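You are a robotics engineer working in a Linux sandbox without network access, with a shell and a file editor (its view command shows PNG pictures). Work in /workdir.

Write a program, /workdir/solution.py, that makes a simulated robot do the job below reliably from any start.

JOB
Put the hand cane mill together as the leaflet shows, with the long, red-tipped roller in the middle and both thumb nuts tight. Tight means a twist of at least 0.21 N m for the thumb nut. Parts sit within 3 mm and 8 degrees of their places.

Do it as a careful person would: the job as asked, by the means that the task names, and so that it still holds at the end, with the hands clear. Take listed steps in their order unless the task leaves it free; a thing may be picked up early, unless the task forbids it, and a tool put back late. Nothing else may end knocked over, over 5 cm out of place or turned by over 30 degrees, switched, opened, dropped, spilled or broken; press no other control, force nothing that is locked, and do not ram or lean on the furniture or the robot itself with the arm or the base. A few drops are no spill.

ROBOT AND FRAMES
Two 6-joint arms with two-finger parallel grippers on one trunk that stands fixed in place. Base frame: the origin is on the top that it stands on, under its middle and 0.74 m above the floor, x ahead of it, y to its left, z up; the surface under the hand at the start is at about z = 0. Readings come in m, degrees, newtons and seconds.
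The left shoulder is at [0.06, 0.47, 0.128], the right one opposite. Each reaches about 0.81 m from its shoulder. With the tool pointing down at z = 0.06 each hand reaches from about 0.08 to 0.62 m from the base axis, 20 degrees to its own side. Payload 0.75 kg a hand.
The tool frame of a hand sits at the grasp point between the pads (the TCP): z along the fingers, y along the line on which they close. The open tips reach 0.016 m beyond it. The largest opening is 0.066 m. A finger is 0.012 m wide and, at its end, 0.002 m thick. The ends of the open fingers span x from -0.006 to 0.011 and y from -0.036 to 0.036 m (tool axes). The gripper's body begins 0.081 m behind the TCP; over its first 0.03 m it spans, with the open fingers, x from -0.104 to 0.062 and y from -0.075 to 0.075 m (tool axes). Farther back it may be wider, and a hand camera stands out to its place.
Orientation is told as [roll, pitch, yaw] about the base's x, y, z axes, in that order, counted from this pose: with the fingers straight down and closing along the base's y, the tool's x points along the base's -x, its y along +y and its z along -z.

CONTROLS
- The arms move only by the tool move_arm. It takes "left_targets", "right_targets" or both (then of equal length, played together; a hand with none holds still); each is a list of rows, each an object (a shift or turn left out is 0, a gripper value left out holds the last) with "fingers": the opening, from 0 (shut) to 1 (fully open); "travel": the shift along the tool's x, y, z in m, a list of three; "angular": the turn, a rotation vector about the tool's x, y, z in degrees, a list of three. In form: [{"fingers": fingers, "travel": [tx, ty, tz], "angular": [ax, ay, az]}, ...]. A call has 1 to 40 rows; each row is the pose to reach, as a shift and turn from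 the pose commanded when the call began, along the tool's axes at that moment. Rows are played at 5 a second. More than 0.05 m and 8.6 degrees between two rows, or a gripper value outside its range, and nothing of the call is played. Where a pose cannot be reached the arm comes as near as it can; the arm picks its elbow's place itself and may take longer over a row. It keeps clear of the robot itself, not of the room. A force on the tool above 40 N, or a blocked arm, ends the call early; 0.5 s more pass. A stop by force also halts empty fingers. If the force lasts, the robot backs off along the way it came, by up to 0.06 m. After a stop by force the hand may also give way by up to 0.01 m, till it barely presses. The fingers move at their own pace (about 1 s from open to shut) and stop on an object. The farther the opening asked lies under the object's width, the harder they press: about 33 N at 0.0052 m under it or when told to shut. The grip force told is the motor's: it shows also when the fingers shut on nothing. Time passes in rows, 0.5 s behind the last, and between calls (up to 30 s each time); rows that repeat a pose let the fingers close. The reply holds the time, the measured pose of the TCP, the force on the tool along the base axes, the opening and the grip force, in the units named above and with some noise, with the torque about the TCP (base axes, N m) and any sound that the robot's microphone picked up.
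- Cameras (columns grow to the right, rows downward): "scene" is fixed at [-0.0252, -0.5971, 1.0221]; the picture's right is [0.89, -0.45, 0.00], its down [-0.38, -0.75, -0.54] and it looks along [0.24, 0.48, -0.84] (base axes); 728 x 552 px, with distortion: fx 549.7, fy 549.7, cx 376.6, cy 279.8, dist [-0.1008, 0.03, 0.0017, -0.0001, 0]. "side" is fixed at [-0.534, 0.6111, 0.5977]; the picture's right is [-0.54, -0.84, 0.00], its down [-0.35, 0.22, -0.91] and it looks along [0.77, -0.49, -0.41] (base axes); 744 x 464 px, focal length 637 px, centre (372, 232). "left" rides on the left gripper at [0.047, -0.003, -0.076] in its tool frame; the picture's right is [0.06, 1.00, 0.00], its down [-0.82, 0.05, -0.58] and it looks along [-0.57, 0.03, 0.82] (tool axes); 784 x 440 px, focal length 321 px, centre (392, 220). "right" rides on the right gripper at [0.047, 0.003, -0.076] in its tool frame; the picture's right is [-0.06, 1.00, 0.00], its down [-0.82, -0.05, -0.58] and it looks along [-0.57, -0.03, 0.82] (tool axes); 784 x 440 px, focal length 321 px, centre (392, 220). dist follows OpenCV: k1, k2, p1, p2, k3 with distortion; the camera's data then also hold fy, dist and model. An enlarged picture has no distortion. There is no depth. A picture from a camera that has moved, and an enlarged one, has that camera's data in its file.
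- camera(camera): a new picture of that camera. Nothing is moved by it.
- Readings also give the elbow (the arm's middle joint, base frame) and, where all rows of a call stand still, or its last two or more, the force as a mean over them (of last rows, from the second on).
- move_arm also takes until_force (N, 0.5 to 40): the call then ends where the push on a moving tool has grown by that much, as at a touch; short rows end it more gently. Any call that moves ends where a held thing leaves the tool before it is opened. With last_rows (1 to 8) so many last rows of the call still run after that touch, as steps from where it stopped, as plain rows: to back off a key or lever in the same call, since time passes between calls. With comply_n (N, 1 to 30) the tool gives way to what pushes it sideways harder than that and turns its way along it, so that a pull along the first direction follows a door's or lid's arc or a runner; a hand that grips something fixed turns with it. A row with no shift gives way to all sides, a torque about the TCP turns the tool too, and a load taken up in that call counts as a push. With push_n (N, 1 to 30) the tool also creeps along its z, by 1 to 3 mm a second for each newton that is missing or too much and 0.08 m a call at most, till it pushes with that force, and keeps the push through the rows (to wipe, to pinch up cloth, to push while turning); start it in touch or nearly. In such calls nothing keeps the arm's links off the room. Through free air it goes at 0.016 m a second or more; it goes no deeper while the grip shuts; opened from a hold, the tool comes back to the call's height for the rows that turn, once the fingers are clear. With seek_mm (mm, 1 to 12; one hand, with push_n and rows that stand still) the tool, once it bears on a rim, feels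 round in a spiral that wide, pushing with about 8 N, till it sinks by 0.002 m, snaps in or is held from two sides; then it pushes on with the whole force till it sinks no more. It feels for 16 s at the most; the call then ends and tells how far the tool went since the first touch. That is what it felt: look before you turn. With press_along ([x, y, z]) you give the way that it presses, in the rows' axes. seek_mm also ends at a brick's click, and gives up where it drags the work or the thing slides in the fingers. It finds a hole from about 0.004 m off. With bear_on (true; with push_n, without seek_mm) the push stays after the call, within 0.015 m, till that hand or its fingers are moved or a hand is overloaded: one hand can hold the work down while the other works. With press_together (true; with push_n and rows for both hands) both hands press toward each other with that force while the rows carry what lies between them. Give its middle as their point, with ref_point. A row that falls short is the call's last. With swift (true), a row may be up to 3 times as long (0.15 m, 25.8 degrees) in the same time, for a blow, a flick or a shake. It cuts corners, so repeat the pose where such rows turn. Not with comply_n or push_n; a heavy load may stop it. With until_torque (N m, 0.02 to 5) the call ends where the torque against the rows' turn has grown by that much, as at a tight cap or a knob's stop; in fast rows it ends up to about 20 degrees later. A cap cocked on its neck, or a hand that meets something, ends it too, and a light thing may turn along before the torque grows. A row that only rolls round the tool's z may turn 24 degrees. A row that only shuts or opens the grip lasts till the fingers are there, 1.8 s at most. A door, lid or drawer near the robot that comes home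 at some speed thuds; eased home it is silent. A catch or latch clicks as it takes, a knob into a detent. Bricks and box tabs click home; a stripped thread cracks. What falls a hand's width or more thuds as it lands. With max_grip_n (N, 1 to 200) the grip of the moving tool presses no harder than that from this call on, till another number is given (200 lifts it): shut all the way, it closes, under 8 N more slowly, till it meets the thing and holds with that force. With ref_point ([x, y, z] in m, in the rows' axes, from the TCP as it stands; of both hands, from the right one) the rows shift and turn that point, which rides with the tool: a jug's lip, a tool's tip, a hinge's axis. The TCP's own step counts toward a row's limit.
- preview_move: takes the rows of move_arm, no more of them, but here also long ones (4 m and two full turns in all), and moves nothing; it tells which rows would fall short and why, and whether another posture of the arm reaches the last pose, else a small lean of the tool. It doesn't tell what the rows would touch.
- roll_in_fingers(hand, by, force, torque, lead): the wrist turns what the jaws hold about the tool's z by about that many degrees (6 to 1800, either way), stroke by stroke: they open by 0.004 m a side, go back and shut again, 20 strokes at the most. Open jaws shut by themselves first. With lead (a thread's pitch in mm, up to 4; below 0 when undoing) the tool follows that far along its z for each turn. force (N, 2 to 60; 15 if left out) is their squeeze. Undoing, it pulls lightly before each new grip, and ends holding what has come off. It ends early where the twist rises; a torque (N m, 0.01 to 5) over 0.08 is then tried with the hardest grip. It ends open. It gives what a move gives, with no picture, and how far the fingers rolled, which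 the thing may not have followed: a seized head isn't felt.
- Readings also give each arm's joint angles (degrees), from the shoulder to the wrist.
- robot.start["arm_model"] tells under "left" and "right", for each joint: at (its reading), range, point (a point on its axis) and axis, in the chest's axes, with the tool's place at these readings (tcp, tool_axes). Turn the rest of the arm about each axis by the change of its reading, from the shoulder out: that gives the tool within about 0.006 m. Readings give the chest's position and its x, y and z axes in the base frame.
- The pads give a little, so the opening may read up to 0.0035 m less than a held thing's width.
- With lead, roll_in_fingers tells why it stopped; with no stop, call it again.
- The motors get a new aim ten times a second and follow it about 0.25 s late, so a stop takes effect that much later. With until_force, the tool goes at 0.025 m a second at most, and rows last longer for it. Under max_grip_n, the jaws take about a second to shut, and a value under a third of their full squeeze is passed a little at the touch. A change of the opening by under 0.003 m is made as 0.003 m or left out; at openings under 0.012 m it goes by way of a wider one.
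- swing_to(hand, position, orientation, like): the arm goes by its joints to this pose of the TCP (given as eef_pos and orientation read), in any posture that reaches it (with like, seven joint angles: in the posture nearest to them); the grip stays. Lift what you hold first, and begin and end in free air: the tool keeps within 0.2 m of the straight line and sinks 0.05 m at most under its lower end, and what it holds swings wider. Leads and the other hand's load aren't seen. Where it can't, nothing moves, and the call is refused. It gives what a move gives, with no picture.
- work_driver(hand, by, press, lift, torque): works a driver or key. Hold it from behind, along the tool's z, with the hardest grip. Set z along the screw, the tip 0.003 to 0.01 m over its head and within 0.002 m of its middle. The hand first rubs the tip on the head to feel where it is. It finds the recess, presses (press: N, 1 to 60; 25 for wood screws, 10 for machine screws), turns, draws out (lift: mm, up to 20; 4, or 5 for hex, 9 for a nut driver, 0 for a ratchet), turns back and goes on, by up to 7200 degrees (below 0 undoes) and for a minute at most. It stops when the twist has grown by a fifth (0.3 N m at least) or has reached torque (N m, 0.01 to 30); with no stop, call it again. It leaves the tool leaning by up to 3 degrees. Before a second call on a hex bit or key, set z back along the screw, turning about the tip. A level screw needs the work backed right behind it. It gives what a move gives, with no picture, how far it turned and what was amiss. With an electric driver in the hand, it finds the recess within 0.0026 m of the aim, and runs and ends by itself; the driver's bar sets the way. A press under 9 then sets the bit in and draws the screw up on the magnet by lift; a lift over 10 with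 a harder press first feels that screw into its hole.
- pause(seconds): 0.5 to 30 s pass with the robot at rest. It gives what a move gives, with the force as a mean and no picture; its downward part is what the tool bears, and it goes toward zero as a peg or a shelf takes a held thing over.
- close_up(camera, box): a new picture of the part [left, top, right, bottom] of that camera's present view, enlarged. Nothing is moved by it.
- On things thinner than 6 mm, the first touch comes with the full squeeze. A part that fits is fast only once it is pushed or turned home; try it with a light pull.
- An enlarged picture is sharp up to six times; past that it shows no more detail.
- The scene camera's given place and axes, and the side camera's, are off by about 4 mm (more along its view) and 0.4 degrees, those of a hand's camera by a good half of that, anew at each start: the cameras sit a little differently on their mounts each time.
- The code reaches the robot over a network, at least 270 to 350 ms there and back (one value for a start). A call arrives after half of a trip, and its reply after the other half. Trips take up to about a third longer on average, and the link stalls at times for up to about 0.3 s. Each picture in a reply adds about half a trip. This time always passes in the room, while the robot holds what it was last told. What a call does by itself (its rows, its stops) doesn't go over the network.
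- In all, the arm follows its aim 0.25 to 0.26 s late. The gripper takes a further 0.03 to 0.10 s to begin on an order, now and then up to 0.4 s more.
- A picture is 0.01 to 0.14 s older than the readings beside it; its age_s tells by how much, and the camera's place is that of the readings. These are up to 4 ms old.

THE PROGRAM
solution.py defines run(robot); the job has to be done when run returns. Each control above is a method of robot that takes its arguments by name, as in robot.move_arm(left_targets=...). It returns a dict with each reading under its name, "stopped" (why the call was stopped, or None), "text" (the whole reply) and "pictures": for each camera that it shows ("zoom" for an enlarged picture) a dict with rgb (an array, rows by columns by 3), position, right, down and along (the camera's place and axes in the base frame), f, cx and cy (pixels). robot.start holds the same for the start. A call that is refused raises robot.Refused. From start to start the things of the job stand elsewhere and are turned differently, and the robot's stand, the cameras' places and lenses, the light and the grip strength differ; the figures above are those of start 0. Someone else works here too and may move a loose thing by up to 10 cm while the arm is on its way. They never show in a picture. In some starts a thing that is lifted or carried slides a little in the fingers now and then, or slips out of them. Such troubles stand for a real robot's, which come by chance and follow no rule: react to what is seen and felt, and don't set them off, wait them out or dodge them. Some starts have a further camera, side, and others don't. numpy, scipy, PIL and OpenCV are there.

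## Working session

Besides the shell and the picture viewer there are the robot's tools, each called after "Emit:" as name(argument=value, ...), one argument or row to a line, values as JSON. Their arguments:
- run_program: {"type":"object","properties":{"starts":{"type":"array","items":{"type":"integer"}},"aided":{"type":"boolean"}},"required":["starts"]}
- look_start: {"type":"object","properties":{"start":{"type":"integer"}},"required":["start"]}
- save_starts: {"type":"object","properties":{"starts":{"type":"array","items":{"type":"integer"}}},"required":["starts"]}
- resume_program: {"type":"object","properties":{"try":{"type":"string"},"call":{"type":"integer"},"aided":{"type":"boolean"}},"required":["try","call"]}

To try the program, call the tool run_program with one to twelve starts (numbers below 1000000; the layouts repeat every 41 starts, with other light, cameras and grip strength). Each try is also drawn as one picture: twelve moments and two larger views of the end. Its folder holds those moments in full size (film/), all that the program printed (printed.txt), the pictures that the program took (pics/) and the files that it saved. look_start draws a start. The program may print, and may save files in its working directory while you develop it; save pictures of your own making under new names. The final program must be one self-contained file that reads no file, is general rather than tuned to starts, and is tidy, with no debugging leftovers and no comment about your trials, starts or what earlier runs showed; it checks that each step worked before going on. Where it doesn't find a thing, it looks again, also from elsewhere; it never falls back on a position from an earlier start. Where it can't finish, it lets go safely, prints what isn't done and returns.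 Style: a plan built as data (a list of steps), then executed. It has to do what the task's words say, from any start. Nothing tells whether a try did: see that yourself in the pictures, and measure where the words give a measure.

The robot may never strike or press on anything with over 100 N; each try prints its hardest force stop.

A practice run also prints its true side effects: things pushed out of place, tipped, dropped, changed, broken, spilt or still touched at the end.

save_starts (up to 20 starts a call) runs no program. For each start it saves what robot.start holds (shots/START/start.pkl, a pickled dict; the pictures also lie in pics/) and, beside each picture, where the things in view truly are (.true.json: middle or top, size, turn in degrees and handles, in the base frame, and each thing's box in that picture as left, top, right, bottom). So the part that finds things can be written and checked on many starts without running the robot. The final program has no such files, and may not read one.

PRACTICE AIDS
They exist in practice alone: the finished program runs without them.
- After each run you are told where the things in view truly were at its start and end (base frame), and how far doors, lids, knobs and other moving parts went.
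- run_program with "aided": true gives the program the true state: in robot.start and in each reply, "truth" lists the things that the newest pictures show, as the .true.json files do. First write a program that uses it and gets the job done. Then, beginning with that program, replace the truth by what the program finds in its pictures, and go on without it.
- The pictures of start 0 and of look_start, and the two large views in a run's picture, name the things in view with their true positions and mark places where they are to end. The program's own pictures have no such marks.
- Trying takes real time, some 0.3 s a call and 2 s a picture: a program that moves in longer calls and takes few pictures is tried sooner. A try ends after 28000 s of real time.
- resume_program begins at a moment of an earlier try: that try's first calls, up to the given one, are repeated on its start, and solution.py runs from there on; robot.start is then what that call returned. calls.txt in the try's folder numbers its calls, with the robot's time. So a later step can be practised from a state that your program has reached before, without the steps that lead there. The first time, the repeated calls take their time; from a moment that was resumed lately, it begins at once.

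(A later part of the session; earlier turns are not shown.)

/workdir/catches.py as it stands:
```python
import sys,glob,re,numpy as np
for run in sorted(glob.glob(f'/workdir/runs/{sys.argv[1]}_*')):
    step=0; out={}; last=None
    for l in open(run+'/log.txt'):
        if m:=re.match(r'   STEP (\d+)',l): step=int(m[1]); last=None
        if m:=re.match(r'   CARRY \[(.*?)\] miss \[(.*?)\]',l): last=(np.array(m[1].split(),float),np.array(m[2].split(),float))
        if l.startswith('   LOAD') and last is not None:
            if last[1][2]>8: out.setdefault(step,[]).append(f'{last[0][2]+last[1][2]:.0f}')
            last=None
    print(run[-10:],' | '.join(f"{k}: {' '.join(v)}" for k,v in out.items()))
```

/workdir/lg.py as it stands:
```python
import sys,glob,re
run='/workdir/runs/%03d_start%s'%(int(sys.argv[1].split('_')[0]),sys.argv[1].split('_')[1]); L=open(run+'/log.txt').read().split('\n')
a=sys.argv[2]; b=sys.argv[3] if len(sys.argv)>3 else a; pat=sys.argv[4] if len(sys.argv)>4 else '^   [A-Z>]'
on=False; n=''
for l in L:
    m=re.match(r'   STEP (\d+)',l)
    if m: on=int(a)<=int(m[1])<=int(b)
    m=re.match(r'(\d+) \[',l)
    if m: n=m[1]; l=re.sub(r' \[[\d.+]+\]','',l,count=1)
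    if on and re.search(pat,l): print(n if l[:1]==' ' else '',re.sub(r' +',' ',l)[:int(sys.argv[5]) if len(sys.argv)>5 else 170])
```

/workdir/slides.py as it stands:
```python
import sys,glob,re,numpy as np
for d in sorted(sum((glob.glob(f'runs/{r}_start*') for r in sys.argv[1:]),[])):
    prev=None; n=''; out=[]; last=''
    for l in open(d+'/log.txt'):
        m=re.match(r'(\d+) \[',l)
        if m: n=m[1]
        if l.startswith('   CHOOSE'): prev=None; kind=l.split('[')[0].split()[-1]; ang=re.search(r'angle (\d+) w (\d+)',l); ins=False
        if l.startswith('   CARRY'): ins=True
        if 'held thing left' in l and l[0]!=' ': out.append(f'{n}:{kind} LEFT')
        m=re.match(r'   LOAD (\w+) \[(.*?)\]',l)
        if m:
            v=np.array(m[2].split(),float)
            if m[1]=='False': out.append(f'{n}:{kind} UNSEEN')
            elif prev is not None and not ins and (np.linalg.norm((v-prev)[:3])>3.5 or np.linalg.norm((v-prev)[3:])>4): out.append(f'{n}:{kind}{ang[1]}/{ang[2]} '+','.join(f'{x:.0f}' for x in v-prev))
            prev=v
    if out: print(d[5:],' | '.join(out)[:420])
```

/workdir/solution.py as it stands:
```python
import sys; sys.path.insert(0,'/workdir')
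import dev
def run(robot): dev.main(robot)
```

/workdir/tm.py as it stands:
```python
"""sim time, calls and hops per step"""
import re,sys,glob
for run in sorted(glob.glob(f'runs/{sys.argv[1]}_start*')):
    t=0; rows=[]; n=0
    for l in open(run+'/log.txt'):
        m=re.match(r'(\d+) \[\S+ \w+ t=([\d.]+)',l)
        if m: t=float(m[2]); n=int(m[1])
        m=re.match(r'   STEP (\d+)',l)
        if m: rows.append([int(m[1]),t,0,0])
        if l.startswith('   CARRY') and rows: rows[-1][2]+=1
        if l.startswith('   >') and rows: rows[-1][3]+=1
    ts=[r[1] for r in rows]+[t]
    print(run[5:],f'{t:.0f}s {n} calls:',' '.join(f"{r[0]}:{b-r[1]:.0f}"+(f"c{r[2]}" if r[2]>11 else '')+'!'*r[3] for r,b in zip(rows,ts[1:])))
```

Emit:
run_program(
  starts=[3,11,16,17,19,20,22,23,25,26],
)

```text
start 3: the program ran to its end; ended at 1978 s after 729 calls; force stops 0; side effects: none; picture: runs/044_start3/film.png
truly, at the start (base frame, m): bronze bush middle [0.337, 0.299, 0.009], turned -28.0 degrees; short roller middle [0.51, 0.262, 0.064], turned -41.0 degrees; gear middle [0.114, -0.116, 0.011], turned -138.0 degrees; bronze bush middle [0.1, -0.031, 0.009], turned 95.0 degrees; long roller middle [0.29, 0.158, 0.075], turned 177.0 degrees; gear middle [0.382, -0.231, 0.011], turned -100.0 degrees; bronze bush middle [0.191, 0.099, 0.009], turned 44.0 degrees; short roller middle [0.277, 0.445, 0.064], turned 122.0 degrees; gear middle [0.187, -0.405, 0.011], turned -5.0 degrees; spacer tube middle [0.425, 0.175, 0.062], turned -90.0 degrees; spacer tube middle [0.425, 0.125, 0.062], turned -90.0 degrees; bridge plate middle [0.434, -0.048, 0.006], turned -79.0 degrees; crank middle [0.194, -0.053, 0.037], turned 77.0 degrees; thumb nut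 middle [0.197, -0.198, 0.009], turned -109.0 degrees; thumb nut middle [0.46, -0.384, 0.009], turned -144.0 degrees; draining block middle [0.425, 0.265, 0.02], turned -90.0 degrees
truly, at the end (base frame, m): bronze bush middle [0.301, 0.0, 0.118], turned -62.0 degrees; short roller middle [0.3, -0.099, 0.084], turned -105.0 degrees; gear middle [0.301, 0.0, 0.138], turned 121.0 degrees; bronze bush middle [0.3, -0.1, 0.118], turned 61.0 degrees; long roller middle [0.3, -0.05, 0.095], turned 150.0 degrees; gear middle [0.3, -0.05, 0.138], turned -82.0 degrees; bronze bush middle [0.3, -0.05, 0.118], turned -23.0 degrees; short roller middle [0.3, 0.0, 0.084], turned 61.0 degrees; gear middle [0.3, -0.099, 0.138], turned -45.0 degrees; spacer tube middle [0.301, 0.055, 0.07], turned -127.0 degrees; spacer tube middle [0.3, -0.155, 0.07], turned -144.0 degrees; bridge plate middle [0.3, -0.05, 0.115], turned -90.0 degrees; crank middle [0.301, -0.103, 0.183], turned -90.0 degrees; thumb nut middle [0.3, -0.155, 0.13], turned -156.0 degrees; thumb nut middle [0.3, 0.055, 0.13], turned -108.0 degrees
DONE
729 calls cpu 136 MB 353

start 11: the program ran to its end; ended at 2397 s after 887 calls; force stops 0; side effects: none; picture: runs/044_start11/film.png
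truly, at the start (base frame, m): bronze bush middle [0.188, 0.148, 0.009], turned -169.0 degrees; short roller middle [0.333, 0.329, 0.064], turned 89.0 degrees; gear middle [0.128, 0.02, 0.011], turned 120.0 degrees; bronze bush middle [0.316, 0.259, 0.009], turned -173.0 degrees; long roller middle [0.493, 0.217, 0.075], turned -92.0 degrees; gear middle [0.278, -0.264, 0.011], turned 166.0 degrees; bronze bush middle [0.163, 0.205, 0.009], turned 13.0 degrees; short roller middle [0.303, 0.534, 0.064], turned 108.0 degrees; gear middle [0.075, -0.254, 0.011], turned 152.0 degrees; spacer tube middle [0.425, 0.275, 0.062], turned -90.0 degrees; spacer tube middle [0.425, 0.225, 0.062], turned -90.0 degrees; bridge plate middle [0.464, 0.037, 0.006], turned 84.0 degrees; crank middle [0.404, -0.314, 0.037], turned 19.0 degrees; thumb nut middle [0.364, -0.197, 0.009], turned 49.0 degrees; thumb nut middle [0.196, -0.24, 0.009], turned -32.0 degrees; draining block middle [0.425, 0.365, 0.02], turned -90.0 degrees
truly, at the end (base frame, m): bronze bush middle [0.301, 0.001, 0.118], turned -177.0 degrees; short roller middle [0.3, 0.001, 0.084], turned 46.0 degrees; gear middle [0.301, 0.1, 0.138], turned -149.0 degrees; long roller middle [0.301, 0.05, 0.095], turned -90.0 degrees; gear middle [0.301, 0.05, 0.138], turned 23.0 degrees; short roller middle [0.3, 0.1, 0.084], turned 30.0 degrees; gear middle [0.3, 0.001, 0.138], turned 46.0 degrees; spacer tube middle [0.3, -0.056, 0.07], turned 172.0 degrees; spacer tube middle [0.301, 0.155, 0.07], turned -113.0 degrees; bridge plate middle [0.301, 0.051, 0.115], turned 90.0 degrees; crank middle [0.301, -0.003, 0.184], turned -90.0 degrees; thumb nut middle [0.3, -0.055, 0.13], turned 26.0 degrees; thumb nut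 middle [0.3, 0.155, 0.13], turned 143.0 degrees; draining block middle [0.425, 0.365, 0.02], turned -90.0 degrees
Trying to fit the bridge plate: the bridge plate does not sit as it should
Trying to fit the right bush: the bronze bush is not where it was
DONE
887 calls cpu 136 MB 331

start 16: the program ran to its end; ended at 2269 s after 856 calls; force stops 0; side effects: none; picture: runs/044_start16/film.png
truly, at the start (base frame, m): bronze bush middle [0.229, 0.269, 0.009], turned -132.0 degrees; short roller middle [0.251, 0.192, 0.064], turned 155.0 degrees; gear middle [0.029, -0.093, 0.011], turned 113.0 degrees; bronze bush middle [0.22, 0.116, 0.009], turned 87.0 degrees; long roller middle [0.234, 0.047, 0.075], turned -95.0 degrees; gear middle [0.078, -0.236, 0.011], turned -46.0 degrees; bronze bush middle [0.139, 0.306, 0.009], turned 146.0 degrees; short roller middle [0.24, 0.406, 0.064], turned -175.0 degrees; gear middle [0.211, -0.642, 0.011], turned -151.0 degrees; spacer tube middle [0.34, 0.053, 0.062], turned -90.0 degrees; spacer tube middle [0.34, 0.003, 0.062], turned -90.0 degrees; bridge plate middle [0.382, -0.189, 0.006], turned -88.0 degrees; crank middle [0.31, -0.422, 0.037], turned -90.0 degrees; thumb nut middle [0.25, -0.363, 0.009], turned 125.0 degrees; thumb nut middle [0.385, -0.415, 0.009], turned -79.0 degrees; draining block middle [0.34, 0.143, 0.02], turned -90.0 degrees
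truly, at the end (base frame, m): bronze bush middle [0.2, -0.15, 0.118], turned -177.0 degrees; short roller middle [0.2, -0.2, 0.084], turned 150.0 degrees; gear middle [0.2, -0.199, 0.138], turned 90.0 degrees; bronze bush middle [0.2, -0.1, 0.118], turned 73.0 degrees; long roller middle [0.2, -0.15, 0.095], turned -31.0 degrees; gear middle [0.2, -0.15, 0.138], turned -99.0 degrees; bronze bush middle [0.2, -0.199, 0.118], turned 134.0 degrees; short roller middle [0.2, -0.1, 0.084], turned -120.0 degrees; gear middle [0.2, -0.1, 0.138], turned -1.0 degrees; spacer tube middle [0.2, -0.255, 0.07], turned -97.0 degrees; spacer tube middle [0.2, -0.045, 0.07], turned -53.0 degrees; bridge plate middle [0.2, -0.15, 0.115], turned -90.0 degrees; crank middle [0.199, -0.203, 0.183], turned -91.0 degrees; thumb nut middle [0.2, -0.255, 0.13], turned 116.0 degrees; thumb nut middle [0.2, -0.045, 0.13], turned 24.0 degrees
DONE
856 calls cpu 129 MB 333

start 17: the program ran to its end; ended at 2260 s after 826 calls; force stops 0; side effects: none; picture: runs/044_start17/film.png
truly, at the start (base frame, m): bronze bush middle [0.172, -0.025, 0.009], turned 117.0 degrees; short roller middle [0.528, 0.267, 0.064], turned 76.0 degrees; gear middle [0.165, 0.101, 0.011], turned 80.0 degrees; bronze bush middle [0.157, 0.27, 0.009], turned -91.0 degrees; long roller middle [0.281, 0.313, 0.075], turned 7.0 degrees; gear middle [0.402, -0.426, 0.011], turned -26.0 degrees; bronze bush middle [0.337, 0.472, 0.009], turned -73.0 degrees; short roller middle [0.549, 0.417, 0.064], turned 173.0 degrees; gear middle [0.218, -0.336, 0.011], turned -121.0 degrees; spacer tube middle [0.425, 0.175, 0.062], turned -90.0 degrees; spacer tube middle [0.425, 0.125, 0.062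], turned -90.0 degrees; bridge plate middle [0.421, -0.046, 0.006], turned -95.0 degrees; crank middle [0.381, -0.279, 0.037], turned 1.0 degrees; thumb nut middle [0.14, -0.173, 0.009], turned 165.0 degrees; thumb nut middle [0.109, -0.328, 0.009], turned -114.0 degrees; draining block middle [0.425, 0.265, 0.02], turned -90.0 degrees
truly, at the end (base frame, m): bronze bush middle [0.3, -0.05, 0.118], turned 15.0 degrees; short roller middle [0.3, -0.099, 0.084], turned -75.0 degrees; gear middle [0.3, -0.099, 0.138], turned -15.0 degrees; bronze bush middle [0.3, -0.099, 0.118], turned 98.0 degrees; long roller middle [0.3, -0.05, 0.095], turned -30.0 degrees; gear middle [0.3, -0.05, 0.138], turned 36.0 degrees; bronze bush middle [0.3, 0.0, 0.118], turned -138.0 degrees; short roller middle [0.3, -0.001, 0.084], turned 121.0 degrees; gear middle [0.3, 0.0, 0.138], turned -119.0 degrees; spacer tube middle [0.3, 0.055, 0.07], turned -112.0 degrees; spacer tube middle [0.3, -0.154, 0.07], turned 104.0 degrees; bridge plate middle [0.301, -0.049, 0.115], turned -90.0 degrees; crank middle [0.3, -0.103, 0.184], turned -90.0 degrees; thumb nut middle [0.3, 0.055, 0.13], turned 55.0 degrees; thumb nut middle [0.3, -0.155, 0.13], turned 159.0 degrees
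Trying to fit the right thumb nut: the thumb nut is not where it was
DONE
826 calls cpu 121 MB 333

start 19: the program ran to its end; ended at 2142 s after 779 calls; force stops 0; side effects: none; picture: runs/044_start19/film.png
truly, at the start (base frame, m): bronze bush middle [0.153, -0.021, 0.009], turned 19.0 degrees; short roller middle [0.525, 0.376, 0.064], turned 57.0 degrees; gear middle [0.441, -0.364, 0.011], turned -98.0 degrees; bronze bush middle [0.248, 0.245, 0.009], turned -135.0 degrees; long roller middle [0.351, 0.209, 0.075], turned 111.0 degrees; gear middle [0.187, -0.391, 0.011], turned -20.0 degrees; bronze bush middle [0.191, 0.369, 0.009], turned -176.0 degrees; short roller middle [0.31, 0.467, 0.064], turned -126.0 degrees; gear middle [0.218, -0.555, 0.011], turned 175.0 degrees; spacer tube middle [0.425, 0.175, 0.062], turned -90.0 degrees; spacer tube middle [0.425, 0.125, 0.062], turned -90.0 degrees; bridge plate middle [0.461, -0.149, 0.006], turned 83.0 degrees; crank middle [0.295, -0.309, 0.037], turned 84.0 degrees; thumb nut middle [0.18, -0.222, 0.009], turned -137.0 degrees; thumb nut middle [0.363, -0.466, 0.009], turned -103.0 degrees; draining block middle [0.425, 0.265, 0.02], turned -90.0 degrees
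truly, at the end (base frame, m): bronze bush middle [0.3, -0.05, 0.118], turned -81.0 degrees; short roller middle [0.3, -0.001, 0.084], turned 16.0 degrees; gear middle [0.3, -0.05, 0.138], turned -39.0 degrees; long roller middle [0.3, -0.05, 0.095], turned 89.0 degrees; gear middle [0.3, -0.099, 0.138], turned -14.0 degrees; bronze bush middle [0.3, -0.099, 0.118], turned 9.0 degrees; short roller middle [0.3, -0.1, 0.084], turned 105.0 degrees; gear middle [0.3, -0.001, 0.138], turned 16.0 degrees; spacer tube middle [0.3, 0.055, 0.07], turned -123.0 degrees; spacer tube middle [0.301, -0.155, 0.07], turned 127.0 degrees; bridge plate middle [0.3, -0.05, 0.115], turned 90.0 degrees; crank middle [0.299, -0.103, 0.184], turned -91.0 degrees; thumb nut middle [0.3, -0.155, 0.13], turned 160.0 degrees; thumb nut middle [0.3, 0.055, 0.13], turned 162.0 degrees
DONE
779 calls cpu 112 MB 339

start 20: the program ran to its end; ended at 2097 s after 761 calls; force stops 0; side effects: none; picture: runs/044_start20/film.png
truly, at the start (base frame, m): bronze bush middle [0.186, 0.366, 0.009], turned 123.0 degrees; short roller middle [0.501, 0.258, 0.064], turned -89.0 degrees; gear middle [0.09, -0.114, 0.011], turned 174.0 degrees; bronze bush middle [0.421, 0.057, 0.009], turned 174.0 degrees; long roller middle [0.254, 0.181, 0.075], turned -15.0 degrees; gear middle [0.388, -0.462, 0.011], turned -35.0 degrees; bronze bush middle [0.08, 0.184, 0.009], turned 87.0 degrees; short roller middle [0.261, 0.52, 0.064], turned -47.0 degrees; gear middle [0.167, -0.345, 0.011], turned 57.0 degrees; spacer tube middle [0.375, 0.175, 0.062], turned -90.0 degrees; spacer tube middle [0.375, 0.125, 0.062], turned -90.0 degrees; bridge plate middle [0.402, -0.147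, 0.006], turned -87.0 degrees; crank middle [0.3, -0.287, 0.037], turned 64.0 degrees; thumb nut middle [0.161, -0.237, 0.009], turned 63.0 degrees; thumb nut middle [0.451, -0.332, 0.009], turned 176.0 degrees; draining block middle [0.375, 0.265, 0.02], turned -90.0 degrees
truly, at the end (base frame, m): bronze bush middle [0.25, -0.001, 0.118], turned -110.0 degrees; short roller middle [0.25, -0.099, 0.084], turned -148.0 degrees; gear middle [0.251, -0.098, 0.138], turned 91.0 degrees; bronze bush middle [0.25, -0.05, 0.118], turned -142.0 degrees; long roller middle [0.25, -0.05, 0.095], turned -31.0 degrees; gear middle [0.25, -0.05, 0.138], turned 21.0 degrees; bronze bush middle [0.25, -0.099, 0.118], turned 171.0 degrees; short roller middle [0.25, -0.001, 0.084], turned -163.0 degrees; gear middle [0.25, 0.0, 0.138], turned -104.0 degrees; spacer tube middle [0.25, -0.155, 0.07], turned -97.0 degrees; spacer tube middle [0.25, 0.055, 0.07], turned -99.0 degrees; bridge plate middle [0.251, -0.05, 0.115], turned -90.0 degrees; crank middle [0.249, -0.103, 0.184], turned -91.0 degrees; thumb nut middle [0.25, -0.155, 0.13], turned -17.0 degrees; thumb nut middle [0.25, 0.055, 0.13], turned 149.0 degrees; draining block middle [0.375, 0.265, 0.02], turned -90.0 degrees
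DONE
761 calls cpu 113 MB 342

start 22: the program ran to its end; ended at 2802 s after 1030 calls; force stops 0; side effects: none; picture: runs/044_start22/film.png
truly, at the start (base frame, m): bronze bush middle [0.268, 0.411, 0.009], turned -171.0 degrees; short roller middle [0.519, 0.255, 0.064], turned 174.0 degrees; gear middle [0.123, -0.137, 0.011], turned -90.0 degrees; bronze bush middle [0.041, 0.114, 0.009], turned -6.0 degrees; long roller middle [0.334, 0.061, 0.075], turned 57.0 degrees; gear middle [0.166, -0.595, 0.011], turned -2.0 degrees; bronze bush middle [0.149, 0.033, 0.009], turned 85.0 degrees; short roller middle [0.121, 0.332, 0.064], turned 17.0 degrees; gear middle [0.215, -0.339, 0.011], turned 134.0 degrees; spacer tube middle [0.384, 0.173, 0.062], turned -92.0 degrees; spacer tube middle [0.383, 0.123, 0.062], turned -92.0 degrees; bridge plate middle [0.418, -0.128, 0.006], turned -89.0 degrees; crank middle [0.5, -0.39, 0.037], turned -160.0 degrees; thumb nut middle [0.324, -0.272, 0.009], turned -93.0 degrees; thumb nut middle [0.256, -0.455, 0.009], turned -5.0 degrees; draining block middle [0.387, 0.263, 0.02], turned -92.0 degrees
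truly, at the end (base frame, m): bronze bush middle [0.25, -0.1, 0.118], turned -154.0 degrees; short roller middle [0.25, -0.051, 0.084], turned 105.0 degrees; gear middle [0.25, -0.149, 0.138], turned 165.0 degrees; bronze bush middle [0.25, -0.15, 0.118], turned 83.0 degrees; long roller middle [0.25, -0.1, 0.095], turned -152.0 degrees; gear middle [0.25, -0.05, 0.138], turned 105.0 degrees; bronze bush middle [0.25, -0.051, 0.118], turned -154.0 degrees; short roller middle [0.25, -0.15, 0.084], turned -16.0 degrees; gear middle [0.25, -0.1, 0.138], turned -160.0 degrees; spacer tube middle [0.25, 0.005, 0.07], turned -123.0 degrees; spacer tube middle [0.25, -0.205, 0.07], turned -98.0 degrees; bridge plate middle [0.25, -0.101, 0.115], turned -90.0 degrees; crank middle [0.249, -0.154, 0.183], turned -92.0 degrees; thumb nut middle [0.25, 0.005, 0.13], turned -77.0 degrees; thumb nut middle [0.25, -0.205, 0.13], turned -33.0 degrees
Trying to fit the middle roller: the long roller does not sit as it should
Trying to fit the middle bush: the bronze bush is not where it was
DONE
1030 calls cpu 159 MB 331

start 23: the program ran to its end; ended at 2635 s after 947 calls; force stops 0; side effects: none; picture: runs/044_start23/film.png
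truly, at the start (base frame, m): bronze bush middle [0.392, -0.011, 0.009], turned -125.0 degrees; short roller middle [0.247, 0.404, 0.064], turned 41.0 degrees; gear middle [0.321, -0.324, 0.011], turned -172.0 degrees; bronze bush middle [0.086, 0.068, 0.009], turned 75.0 degrees; long roller middle [0.054, 0.21, 0.075], turned -30.0 degrees; gear middle [0.191, -0.215, 0.011], turned 113.0 degrees; bronze bush middle [0.498, 0.232, 0.009], turned 77.0 degrees; short roller middle [0.563, 0.426, 0.064], turned -132.0 degrees; gear middle [0.415, -0.408, 0.011], turned 174.0 degrees; spacer tube middle [0.402, 0.177, 0.062], turned -89.0 degrees; spacer tube middle [0.403, 0.127, 0.062], turned -89.0 degrees; bridge plate middle [0.476, -0.104, 0.006], turned -94.0 degrees; crank middle [0.318, -0.448, 0.037], turned 85.0 degrees; thumb nut middle [0.161, 0.037, 0.009], turned -137.0 degrees; thumb nut middle [0.182, -0.343, 0.009], turned 54.0 degrees; draining block middle [0.4, 0.267, 0.02], turned -89.0 degrees
truly, at the end (base frame, m): bronze bush middle [0.3, -0.001, 0.118], turned -179.0 degrees; short roller middle [0.3, -0.1, 0.084], turned -135.0 degrees; gear middle [0.3, -0.001, 0.138], turned -136.0 degrees; bronze bush middle [0.3, -0.099, 0.118], turned 125.0 degrees; long roller middle [0.3, -0.05, 0.095], turned 31.0 degrees; gear middle [0.3, -0.099, 0.138], turned 104.0 degrees; bronze bush middle [0.3, -0.05, 0.118], turned -71.0 degrees; short roller middle [0.3, -0.001, 0.084], turned -136.0 degrees; gear middle [0.3, -0.051, 0.138], turned -141.0 degrees; spacer tube middle [0.3, 0.054, 0.07], turned -103.0 degrees; spacer tube middle [0.3, -0.155, 0.07], turned -143.0 degrees; bridge plate middle [0.301, -0.05, 0.115], turned -90.0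 degrees; crank middle [0.301, -0.104, 0.183], turned -89.0 degrees; thumb nut middle [0.3, 0.055, 0.13], turned -21.0 degrees; thumb nut middle [0.3, -0.155, 0.13], turned -110.0 degrees
Trying to fit the right bush: the bronze bush is not where it was
DONE
947 calls cpu 176 MB 334

start 25: the program ran to its end; ended at 2692 s after 1001 calls; force stops 0; side effects: none; picture: runs/044_start25/film.png
truly, at the start (base frame, m): bronze bush middle [0.111, 0.025, 0.009], turned -9.0 degrees; short roller middle [0.144, 0.112, 0.064], turned 118.0 degrees; gear middle [0.511, -0.564, 0.011], turned 103.0 degrees; bronze bush middle [0.102, 0.249, 0.009], turned -98.0 degrees; long roller middle [0.258, 0.106, 0.024], turned -78.0 degrees; gear middle [0.458, -0.41, 0.011], turned 156.0 degrees; bronze bush middle [0.516, 0.243, 0.009], turned 4.0 degrees; short roller middle [0.509, 0.339, 0.064], turned 169.0 degrees; gear middle [0.272, -0.38, 0.011], turned -26.0 degrees; spacer tube middle [0.405, 0.06, 0.062], turned -78.0 degrees; spacer tube middle [0.415, 0.011, 0.062], turned -78.0 degrees; bridge plate middle [0.451, -0.17, 0.006], turned -101.0 degrees; crank middle [0.144, -0.171, 0.037], turned 26.0 degrees; thumb nut middle [0.346, -0.416, 0.009], turned 171.0 degrees; thumb nut middle [0.274, -0.533, 0.009], turned 116.0 degrees; draining block middle [0.387, 0.148, 0.02], turned -78.0 degrees
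truly, at the end (base frame, m): bronze bush middle [0.3, -0.2, 0.118], turned -75.0 degrees; bronze bush middle [0.3, -0.101, 0.118], turned -119.0 degrees; long roller middle [0.3, -0.15, 0.095], turned 90.0 degrees; gear middle [0.3, -0.15, 0.138], turned -149.0 degrees; bronze bush middle [0.3, -0.15, 0.118], turned -12.0 degrees; short roller middle [0.3, -0.101, 0.084], turned 76.0 degrees; gear middle [0.3, -0.1, 0.138], turned 15.0 degrees; spacer tube middle [0.3, -0.255, 0.07], turned -157.0 degrees; spacer tube middle [0.3, -0.045, 0.07], turned -129.0 degrees; bridge plate middle [0.299, -0.151, 0.115], turned -90.0 degrees; crank middle [0.3, -0.203, 0.183], turned -90.0 degrees; thumb nut middle [0.3, -0.045, 0.13], turned 161.0 degrees
Trying to fit the left spacer tube: right arm stopped: stopped in row 8 (right hand): the held thing left the tool; the commanded pose is now the measured one
DONE
1001 calls cpu 158 MB 334

start 26: the program ran to its end; ended at 2198 s after 812 calls; force stops 0; side effects: none; picture: runs/044_start26/film.png
truly, at the start (base frame, m): bronze bush middle [0.109, 0.167, 0.009], turned 14.0 degrees; short roller middle [0.218, 0.297, 0.064], turned -122.0 degrees; gear middle [0.368, -0.209, 0.011], turned -94.0 degrees; bronze bush middle [0.114, 0.063, 0.009], turned -75.0 degrees; long roller middle [0.175, 0.172, 0.075], turned 4.0 degrees; gear middle [0.281, -0.327, 0.011], turned 96.0 degrees; bronze bush middle [0.204, 0.412, 0.009], turned 143.0 degrees; short roller middle [0.252, 0.438, 0.024], turned 93.0 degrees; gear middle [0.082, -0.091, 0.011], turned -26.0 degrees; spacer tube middle [0.406, 0.201, 0.062], turned -86.0 degrees; spacer tube middle [0.41, 0.151, 0.062], turned -86.0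 degrees; bridge plate middle [0.407, -0.032, 0.006], turned -105.0 degrees; crank middle [0.407, -0.356, 0.037], turned 162.0 degrees; thumb nut middle [0.229, -0.186, 0.009], turned 173.0 degrees; thumb nut middle [0.013, -0.09, 0.009], turned 98.0 degrees; draining block middle [0.399, 0.291, 0.02], turned -86.0 degrees
truly, at the end (base frame, m): bronze bush middle [0.251, -0.049, 0.118], turned 101.0 degrees; short roller middle [0.25, 0.05, 0.084], turned -150.0 degrees; gear middle [0.25, 0.05, 0.138], turned -30.0 degrees; bronze bush middle [0.25, 0.05, 0.118], turned 97.0 degrees; long roller middle [0.25, 0.0, 0.095], turned -30.0 degrees; gear middle [0.25, 0.0, 0.138], turned 142.0 degrees; bronze bush middle [0.25, 0.0, 0.118], turned -105.0 degrees; short roller middle [0.25, -0.05, 0.084], turned -75.0 degrees; gear middle [0.25, -0.049, 0.138], turned -134.0 degrees; spacer tube middle [0.25, -0.104, 0.07], turned -141.0 degrees; spacer tube middle [0.25, 0.105, 0.07], turned -111.0 degrees; bridge plate middle [0.25, 0.0, 0.115], turned -90.0 degrees; crank middle [0.25, -0.054, 0.183], turned -90.0 degrees; thumb nut middle [0.25, 0.105, 0.13], turned 98.0 degrees; thumb nut middle [0.25, -0.105, 0.13], turned 10.0 degrees; draining block middle [0.4, 0.29, 0.02], turned -86.0 degrees
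DONE
812 calls cpu 133 MB 337
```

```bash
cd /workdir; cp -r src src_bak_044; python3 tm.py 044 | cut -c1-230; python3 catches.py 044 | grep ':'; python3 slides.py 044; python3 lg.py 44_11 8 8 '^(   (CHOOSE|>|CARRY|WEAVE|LOAD|SEATED|FORGET|ADD|bridge))' 110 | sed -n 9,40p
```

```text
044_start11 2396s 887 calls: 0:184 1:267 2:0 3:79 4:68 5:59 6:74c15 7:146c20 8:193c27! 9:154c12 10:103 11:60 12:120 13:114 14:78 15:138! 16:190c13 17:86 18:113 19:145c12 20:28
044_start16 2268s 856 calls: 0:199 1:262 2:115 3:66 4:147c14 5:150c15 6:76c16 7:72c12 8:62 9:57 10:103 11:50 12:111 13:166c16 14:152 15:170 16:79 17:84 18:79 19:60 20:8
044_start17 2260s 826 calls: 0:153 1:271 2:0 3:66 4:78 5:139c12 6:86c16 7:160c22 8:68 9:50 10:138 11:118! 12:111 13:84 14:105 15:186c17 16:89 17:99 18:179c12 19:69 20:12
044_start19 2142s 779 calls: 0:163 1:206 2:0 3:77 4:71 5:135c14 6:83c15 7:156c22 8:65 9:149c14 10:112 11:69 12:104 13:85 14:102 15:182 16:81 17:119 18:86 19:84 20:16
044_start20 2097s 761 calls: 0:163 1:238 2:0 3:64 4:67 5:73 6:68 7:159c19 8:60 9:60 10:143 11:61 12:112 13:180c15 14:118c13 15:168c13 16:92 17:85 18:84 19:91 20:12
044_start22 2802s 1030 calls: 0:216 1:230 2:0 3:522c64! 4:82 5:140c12 6:78c13 7:155c17 8:55 9:59 10:134 11:71 12:109 13:262c18! 14:178 15:178c17 16:72 17:98 18:83 19:72 20:9
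044_start23 2634s 947 calls: 0:206 1:260 2:0 3:357c20 4:72 5:237 6:83c15 7:139c18 8:62 9:73 10:103 11:80 12:110 13:176c14 14:91 15:244c14! 16:84 17:94 18:78 19:74 20:12
044_start25 2692s 1001 calls: 0:251 1:310 2:0 3:257c12 4:142c12 5:148c13 6:167c15! 7:174c20 8:54 9:72 10:108 11:53 12:114 13:186c16 14:177c13 15:180c14 16:72 17:72 18:79 19:66 20:10
044_start26 2198s 812 calls: 0:135 1:229 2:71 3:59 4:56 5:220c18 6:81c12 7:166c20 8:66 9:150c12 10:100 11:68 12:112 13:104 14:104 15:105 16:102 17:93 18:85 19:68 20:24
044_start3 1978s 729 calls: 0:177 1:196 2:0 3:82 4:69 5:135 6:80c13 7:159c21 8:64 9:64 10:134 11:62 12:110 13:89 14:96 15:126 16:81 17:88 18:82 19:74 20:12
44_start11 8: 114 119 | 13: 113
44_start17 15: 113
44_start20 14: 119
44_start22 3: 36 37 36 37 37 37 36 29
44_start23 15: 114
44_start25 14: 119
44_start26 15: 114
044_start22 153:roller21/14 -2,-3,2,8,-4,2 | 307:roller90/48 -5,2,1,0,1,-0
044_start23 155:roller UNSEEN | 161:roller14/14 0,0,20,2,0,0 | 183:roller UNSEEN | 185:roller UNSEEN | 187:roller UNSEEN
044_start25 416:tube LEFT | 575:nut0/30 -2,-0,5,0,-7,-0
340  bridge plate: sup 0.81 sur 4.0 len 902 d [ -0.02 -6.66 -10.19 0.02 -0.01 0.02]
340  bridge plate: sup 0.81 sur 0.6 len 902 d [-0.67 -0.01 -0.26 0.03 -0.01 0.01]
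340  bridge plate: sup 0.81 sur 3.9 len 902 d [-1.31 6.65 9.68 0.04 -0.01 0.01]
340  bridge plate: sup 0.32 sur 1.5 len 849 d [-0.43 -2.28 -3.63 0.02 -0.01 0.01]
340  bridge plate: sup 0.31 sur 2.6 len 850 d [-1.07 4.31 6.24 0.04 -0.01 0.01]
340  bridge plate: sup 0.71 sur 0.8 len 727 d [-0.57 -0.84 -1.49 -0.01 -0.02 0.01]
340  bridge plate: sup 0.71 sur 3.5 len 721 d [-1.22 5.81 8.45 0. -0.02 0.02]
340  bridge plate: sup 0.34 sur 0.6 len 627 d [-0.67 0.47 0.5 -0.05 -0.03 0.02]
340  bridge plate: sup 0.30 sur 0.7 len 656 d [-0.68 0.74 0.9 -0.05 -0.04 0.03]
340  bridge plate: sup 0.62 sur 1.2 len 482 d [-0.43 -1.67 -2.71 -0.07 -0.05 0.03]
345  bridge plate: sup 0.71 sur 0.8 len 1169 d [-0.21 1.43 1.14 -0.27 0.06 0.3 ]
345  LOAD True [ 0.75 -0.19 1.13 0.28 -0.31 0.01] gap 49.5
347  bridge plate: sup 0.73 sur 0.0 len 1163 d [-0.02 -0.02 0.03 -0.03 0. -0.01]
347  LOAD True [ 0.75 -0.21 1.15 0.27 -0.34 -0. ] gap 49.5
350  bridge plate: sup 0.68 sur 0.1 len 1167 d [-0.01 0. 0.1 0. 0.03 0.07]
350  LOAD True [ 0.85 -0.25 1.23 0.35 -0.34 0.01] gap 49.5
351  CARRY [299.5 48. 175.3] miss [-0.1 -0.1 0.2]
352  bridge plate: sup 0.71 sur 0.3 len 1144 d [-0.01 -0.01 -0.04 -0.01 -0.26 -0.32]
352  LOAD True [ 0.81 -0.12 1.26 -0.06 -0.38 0.05] gap 49.5
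353  CARRY [299.7 47.9 143.3] miss [ 0.2 -0.8 1.5]
354  CARRY [299.5 48. 143.3] miss [-0.5 1.6 -1.8]
355  CARRY [299.6 47.9 143.3] miss [-0.8 1.3 -0.9]
356  CARRY [299.6 47.9 143.4] miss [0.2 1.3 0.3]
357  CARRY [299.5 48. 143.3] miss [0.3 0.1 1. ]
358  CARRY [299.5 48. 132.3] miss [ 0.6 -0.6 3.7]
359  CARRY [299.5 48. 125.1] miss [ 0. -1.3 1. ]
360  CARRY [299.5 48. 115. ] miss [ 0. -0.7 1.1]
361  CARRY [299.5 48. 105.2] miss [ 0.2 -2.2 8.9]
362  CARRY [299.5 48. 105. ] miss [ 0.3 -2.1 9. ]
363  bridge plate: sup 0.67 sur 0.7 len 712 d [-0.01 0.14 0.24 -1.87 0.01 0.25]
363  LOAD True [ 0.48 -0.21 1.53 0.25 -2.23 0.14] gap 49.5
366  bridge plate: sup 0.77 sur 2.9 len 618 d [ 0.62 4.57 -1.9 -2.7 0.1 0.05]
```

View /workdir/runs/044_start25/film.png

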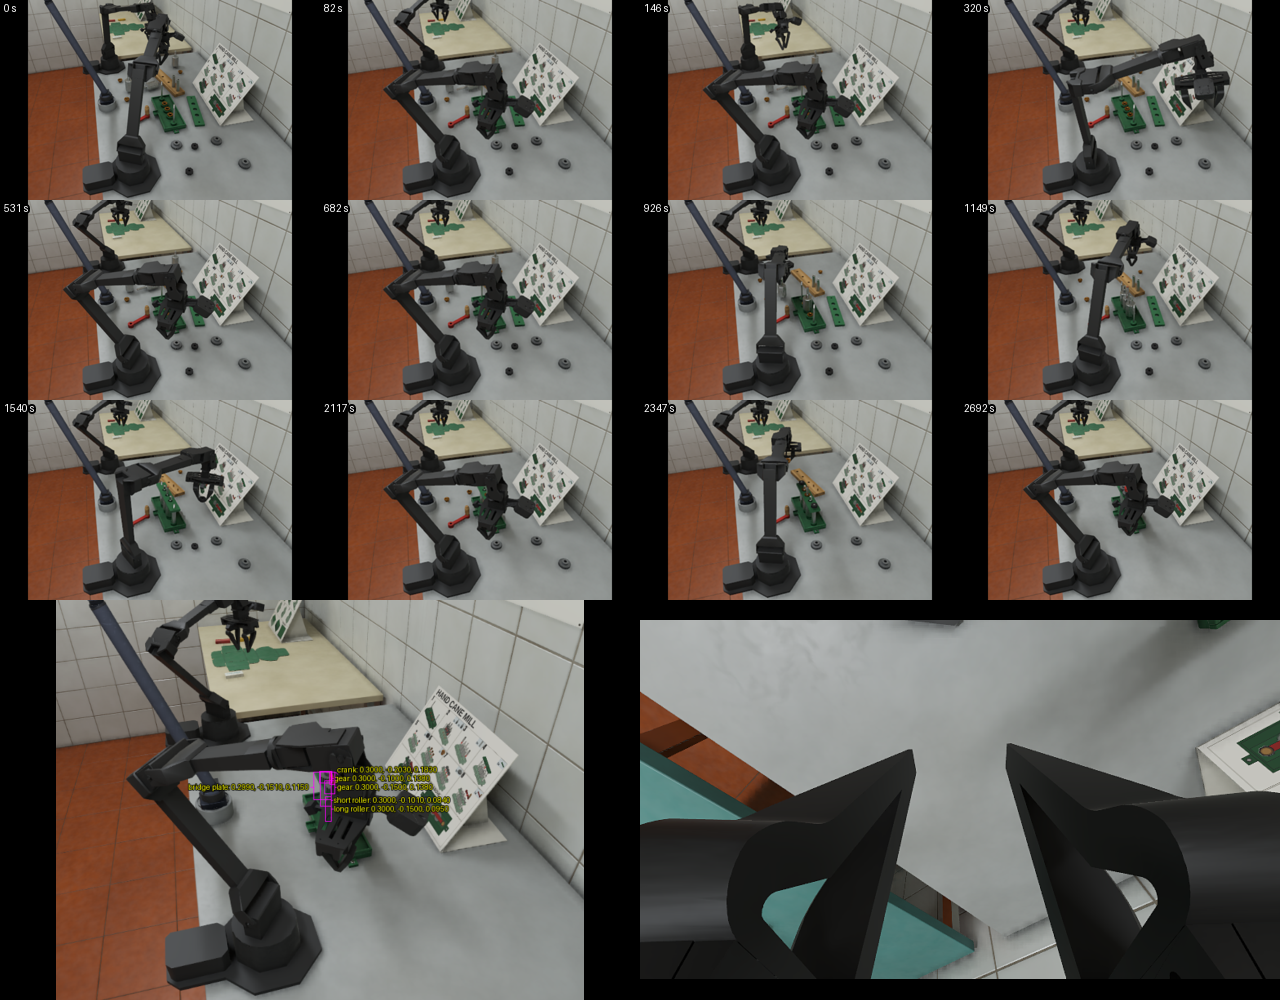

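```bash
cd /workdir && wc -l src/*.py && cat build.py
```

```text
    96 src/1_frames.py
   351 src/2_shapes.py
   281 src/3_vision.py
   239 src/4_arms.py
   151 src/5_world.py
   106 src/6_search.py
   247 src/7_planning.py
   208 src/8_workplace.py
   460 src/9_job.py
  2139 total
import glob,sys
def text(): return '\n\n'.join(open(f).read() for f in sorted(glob.glob('/workdir/src/*.py')))
if __name__=='__main__':
    open('/workdir/mill.py','w').write(text())
    if 'final' in sys.argv: open('/workdir/solution.py','w').write(text())
```

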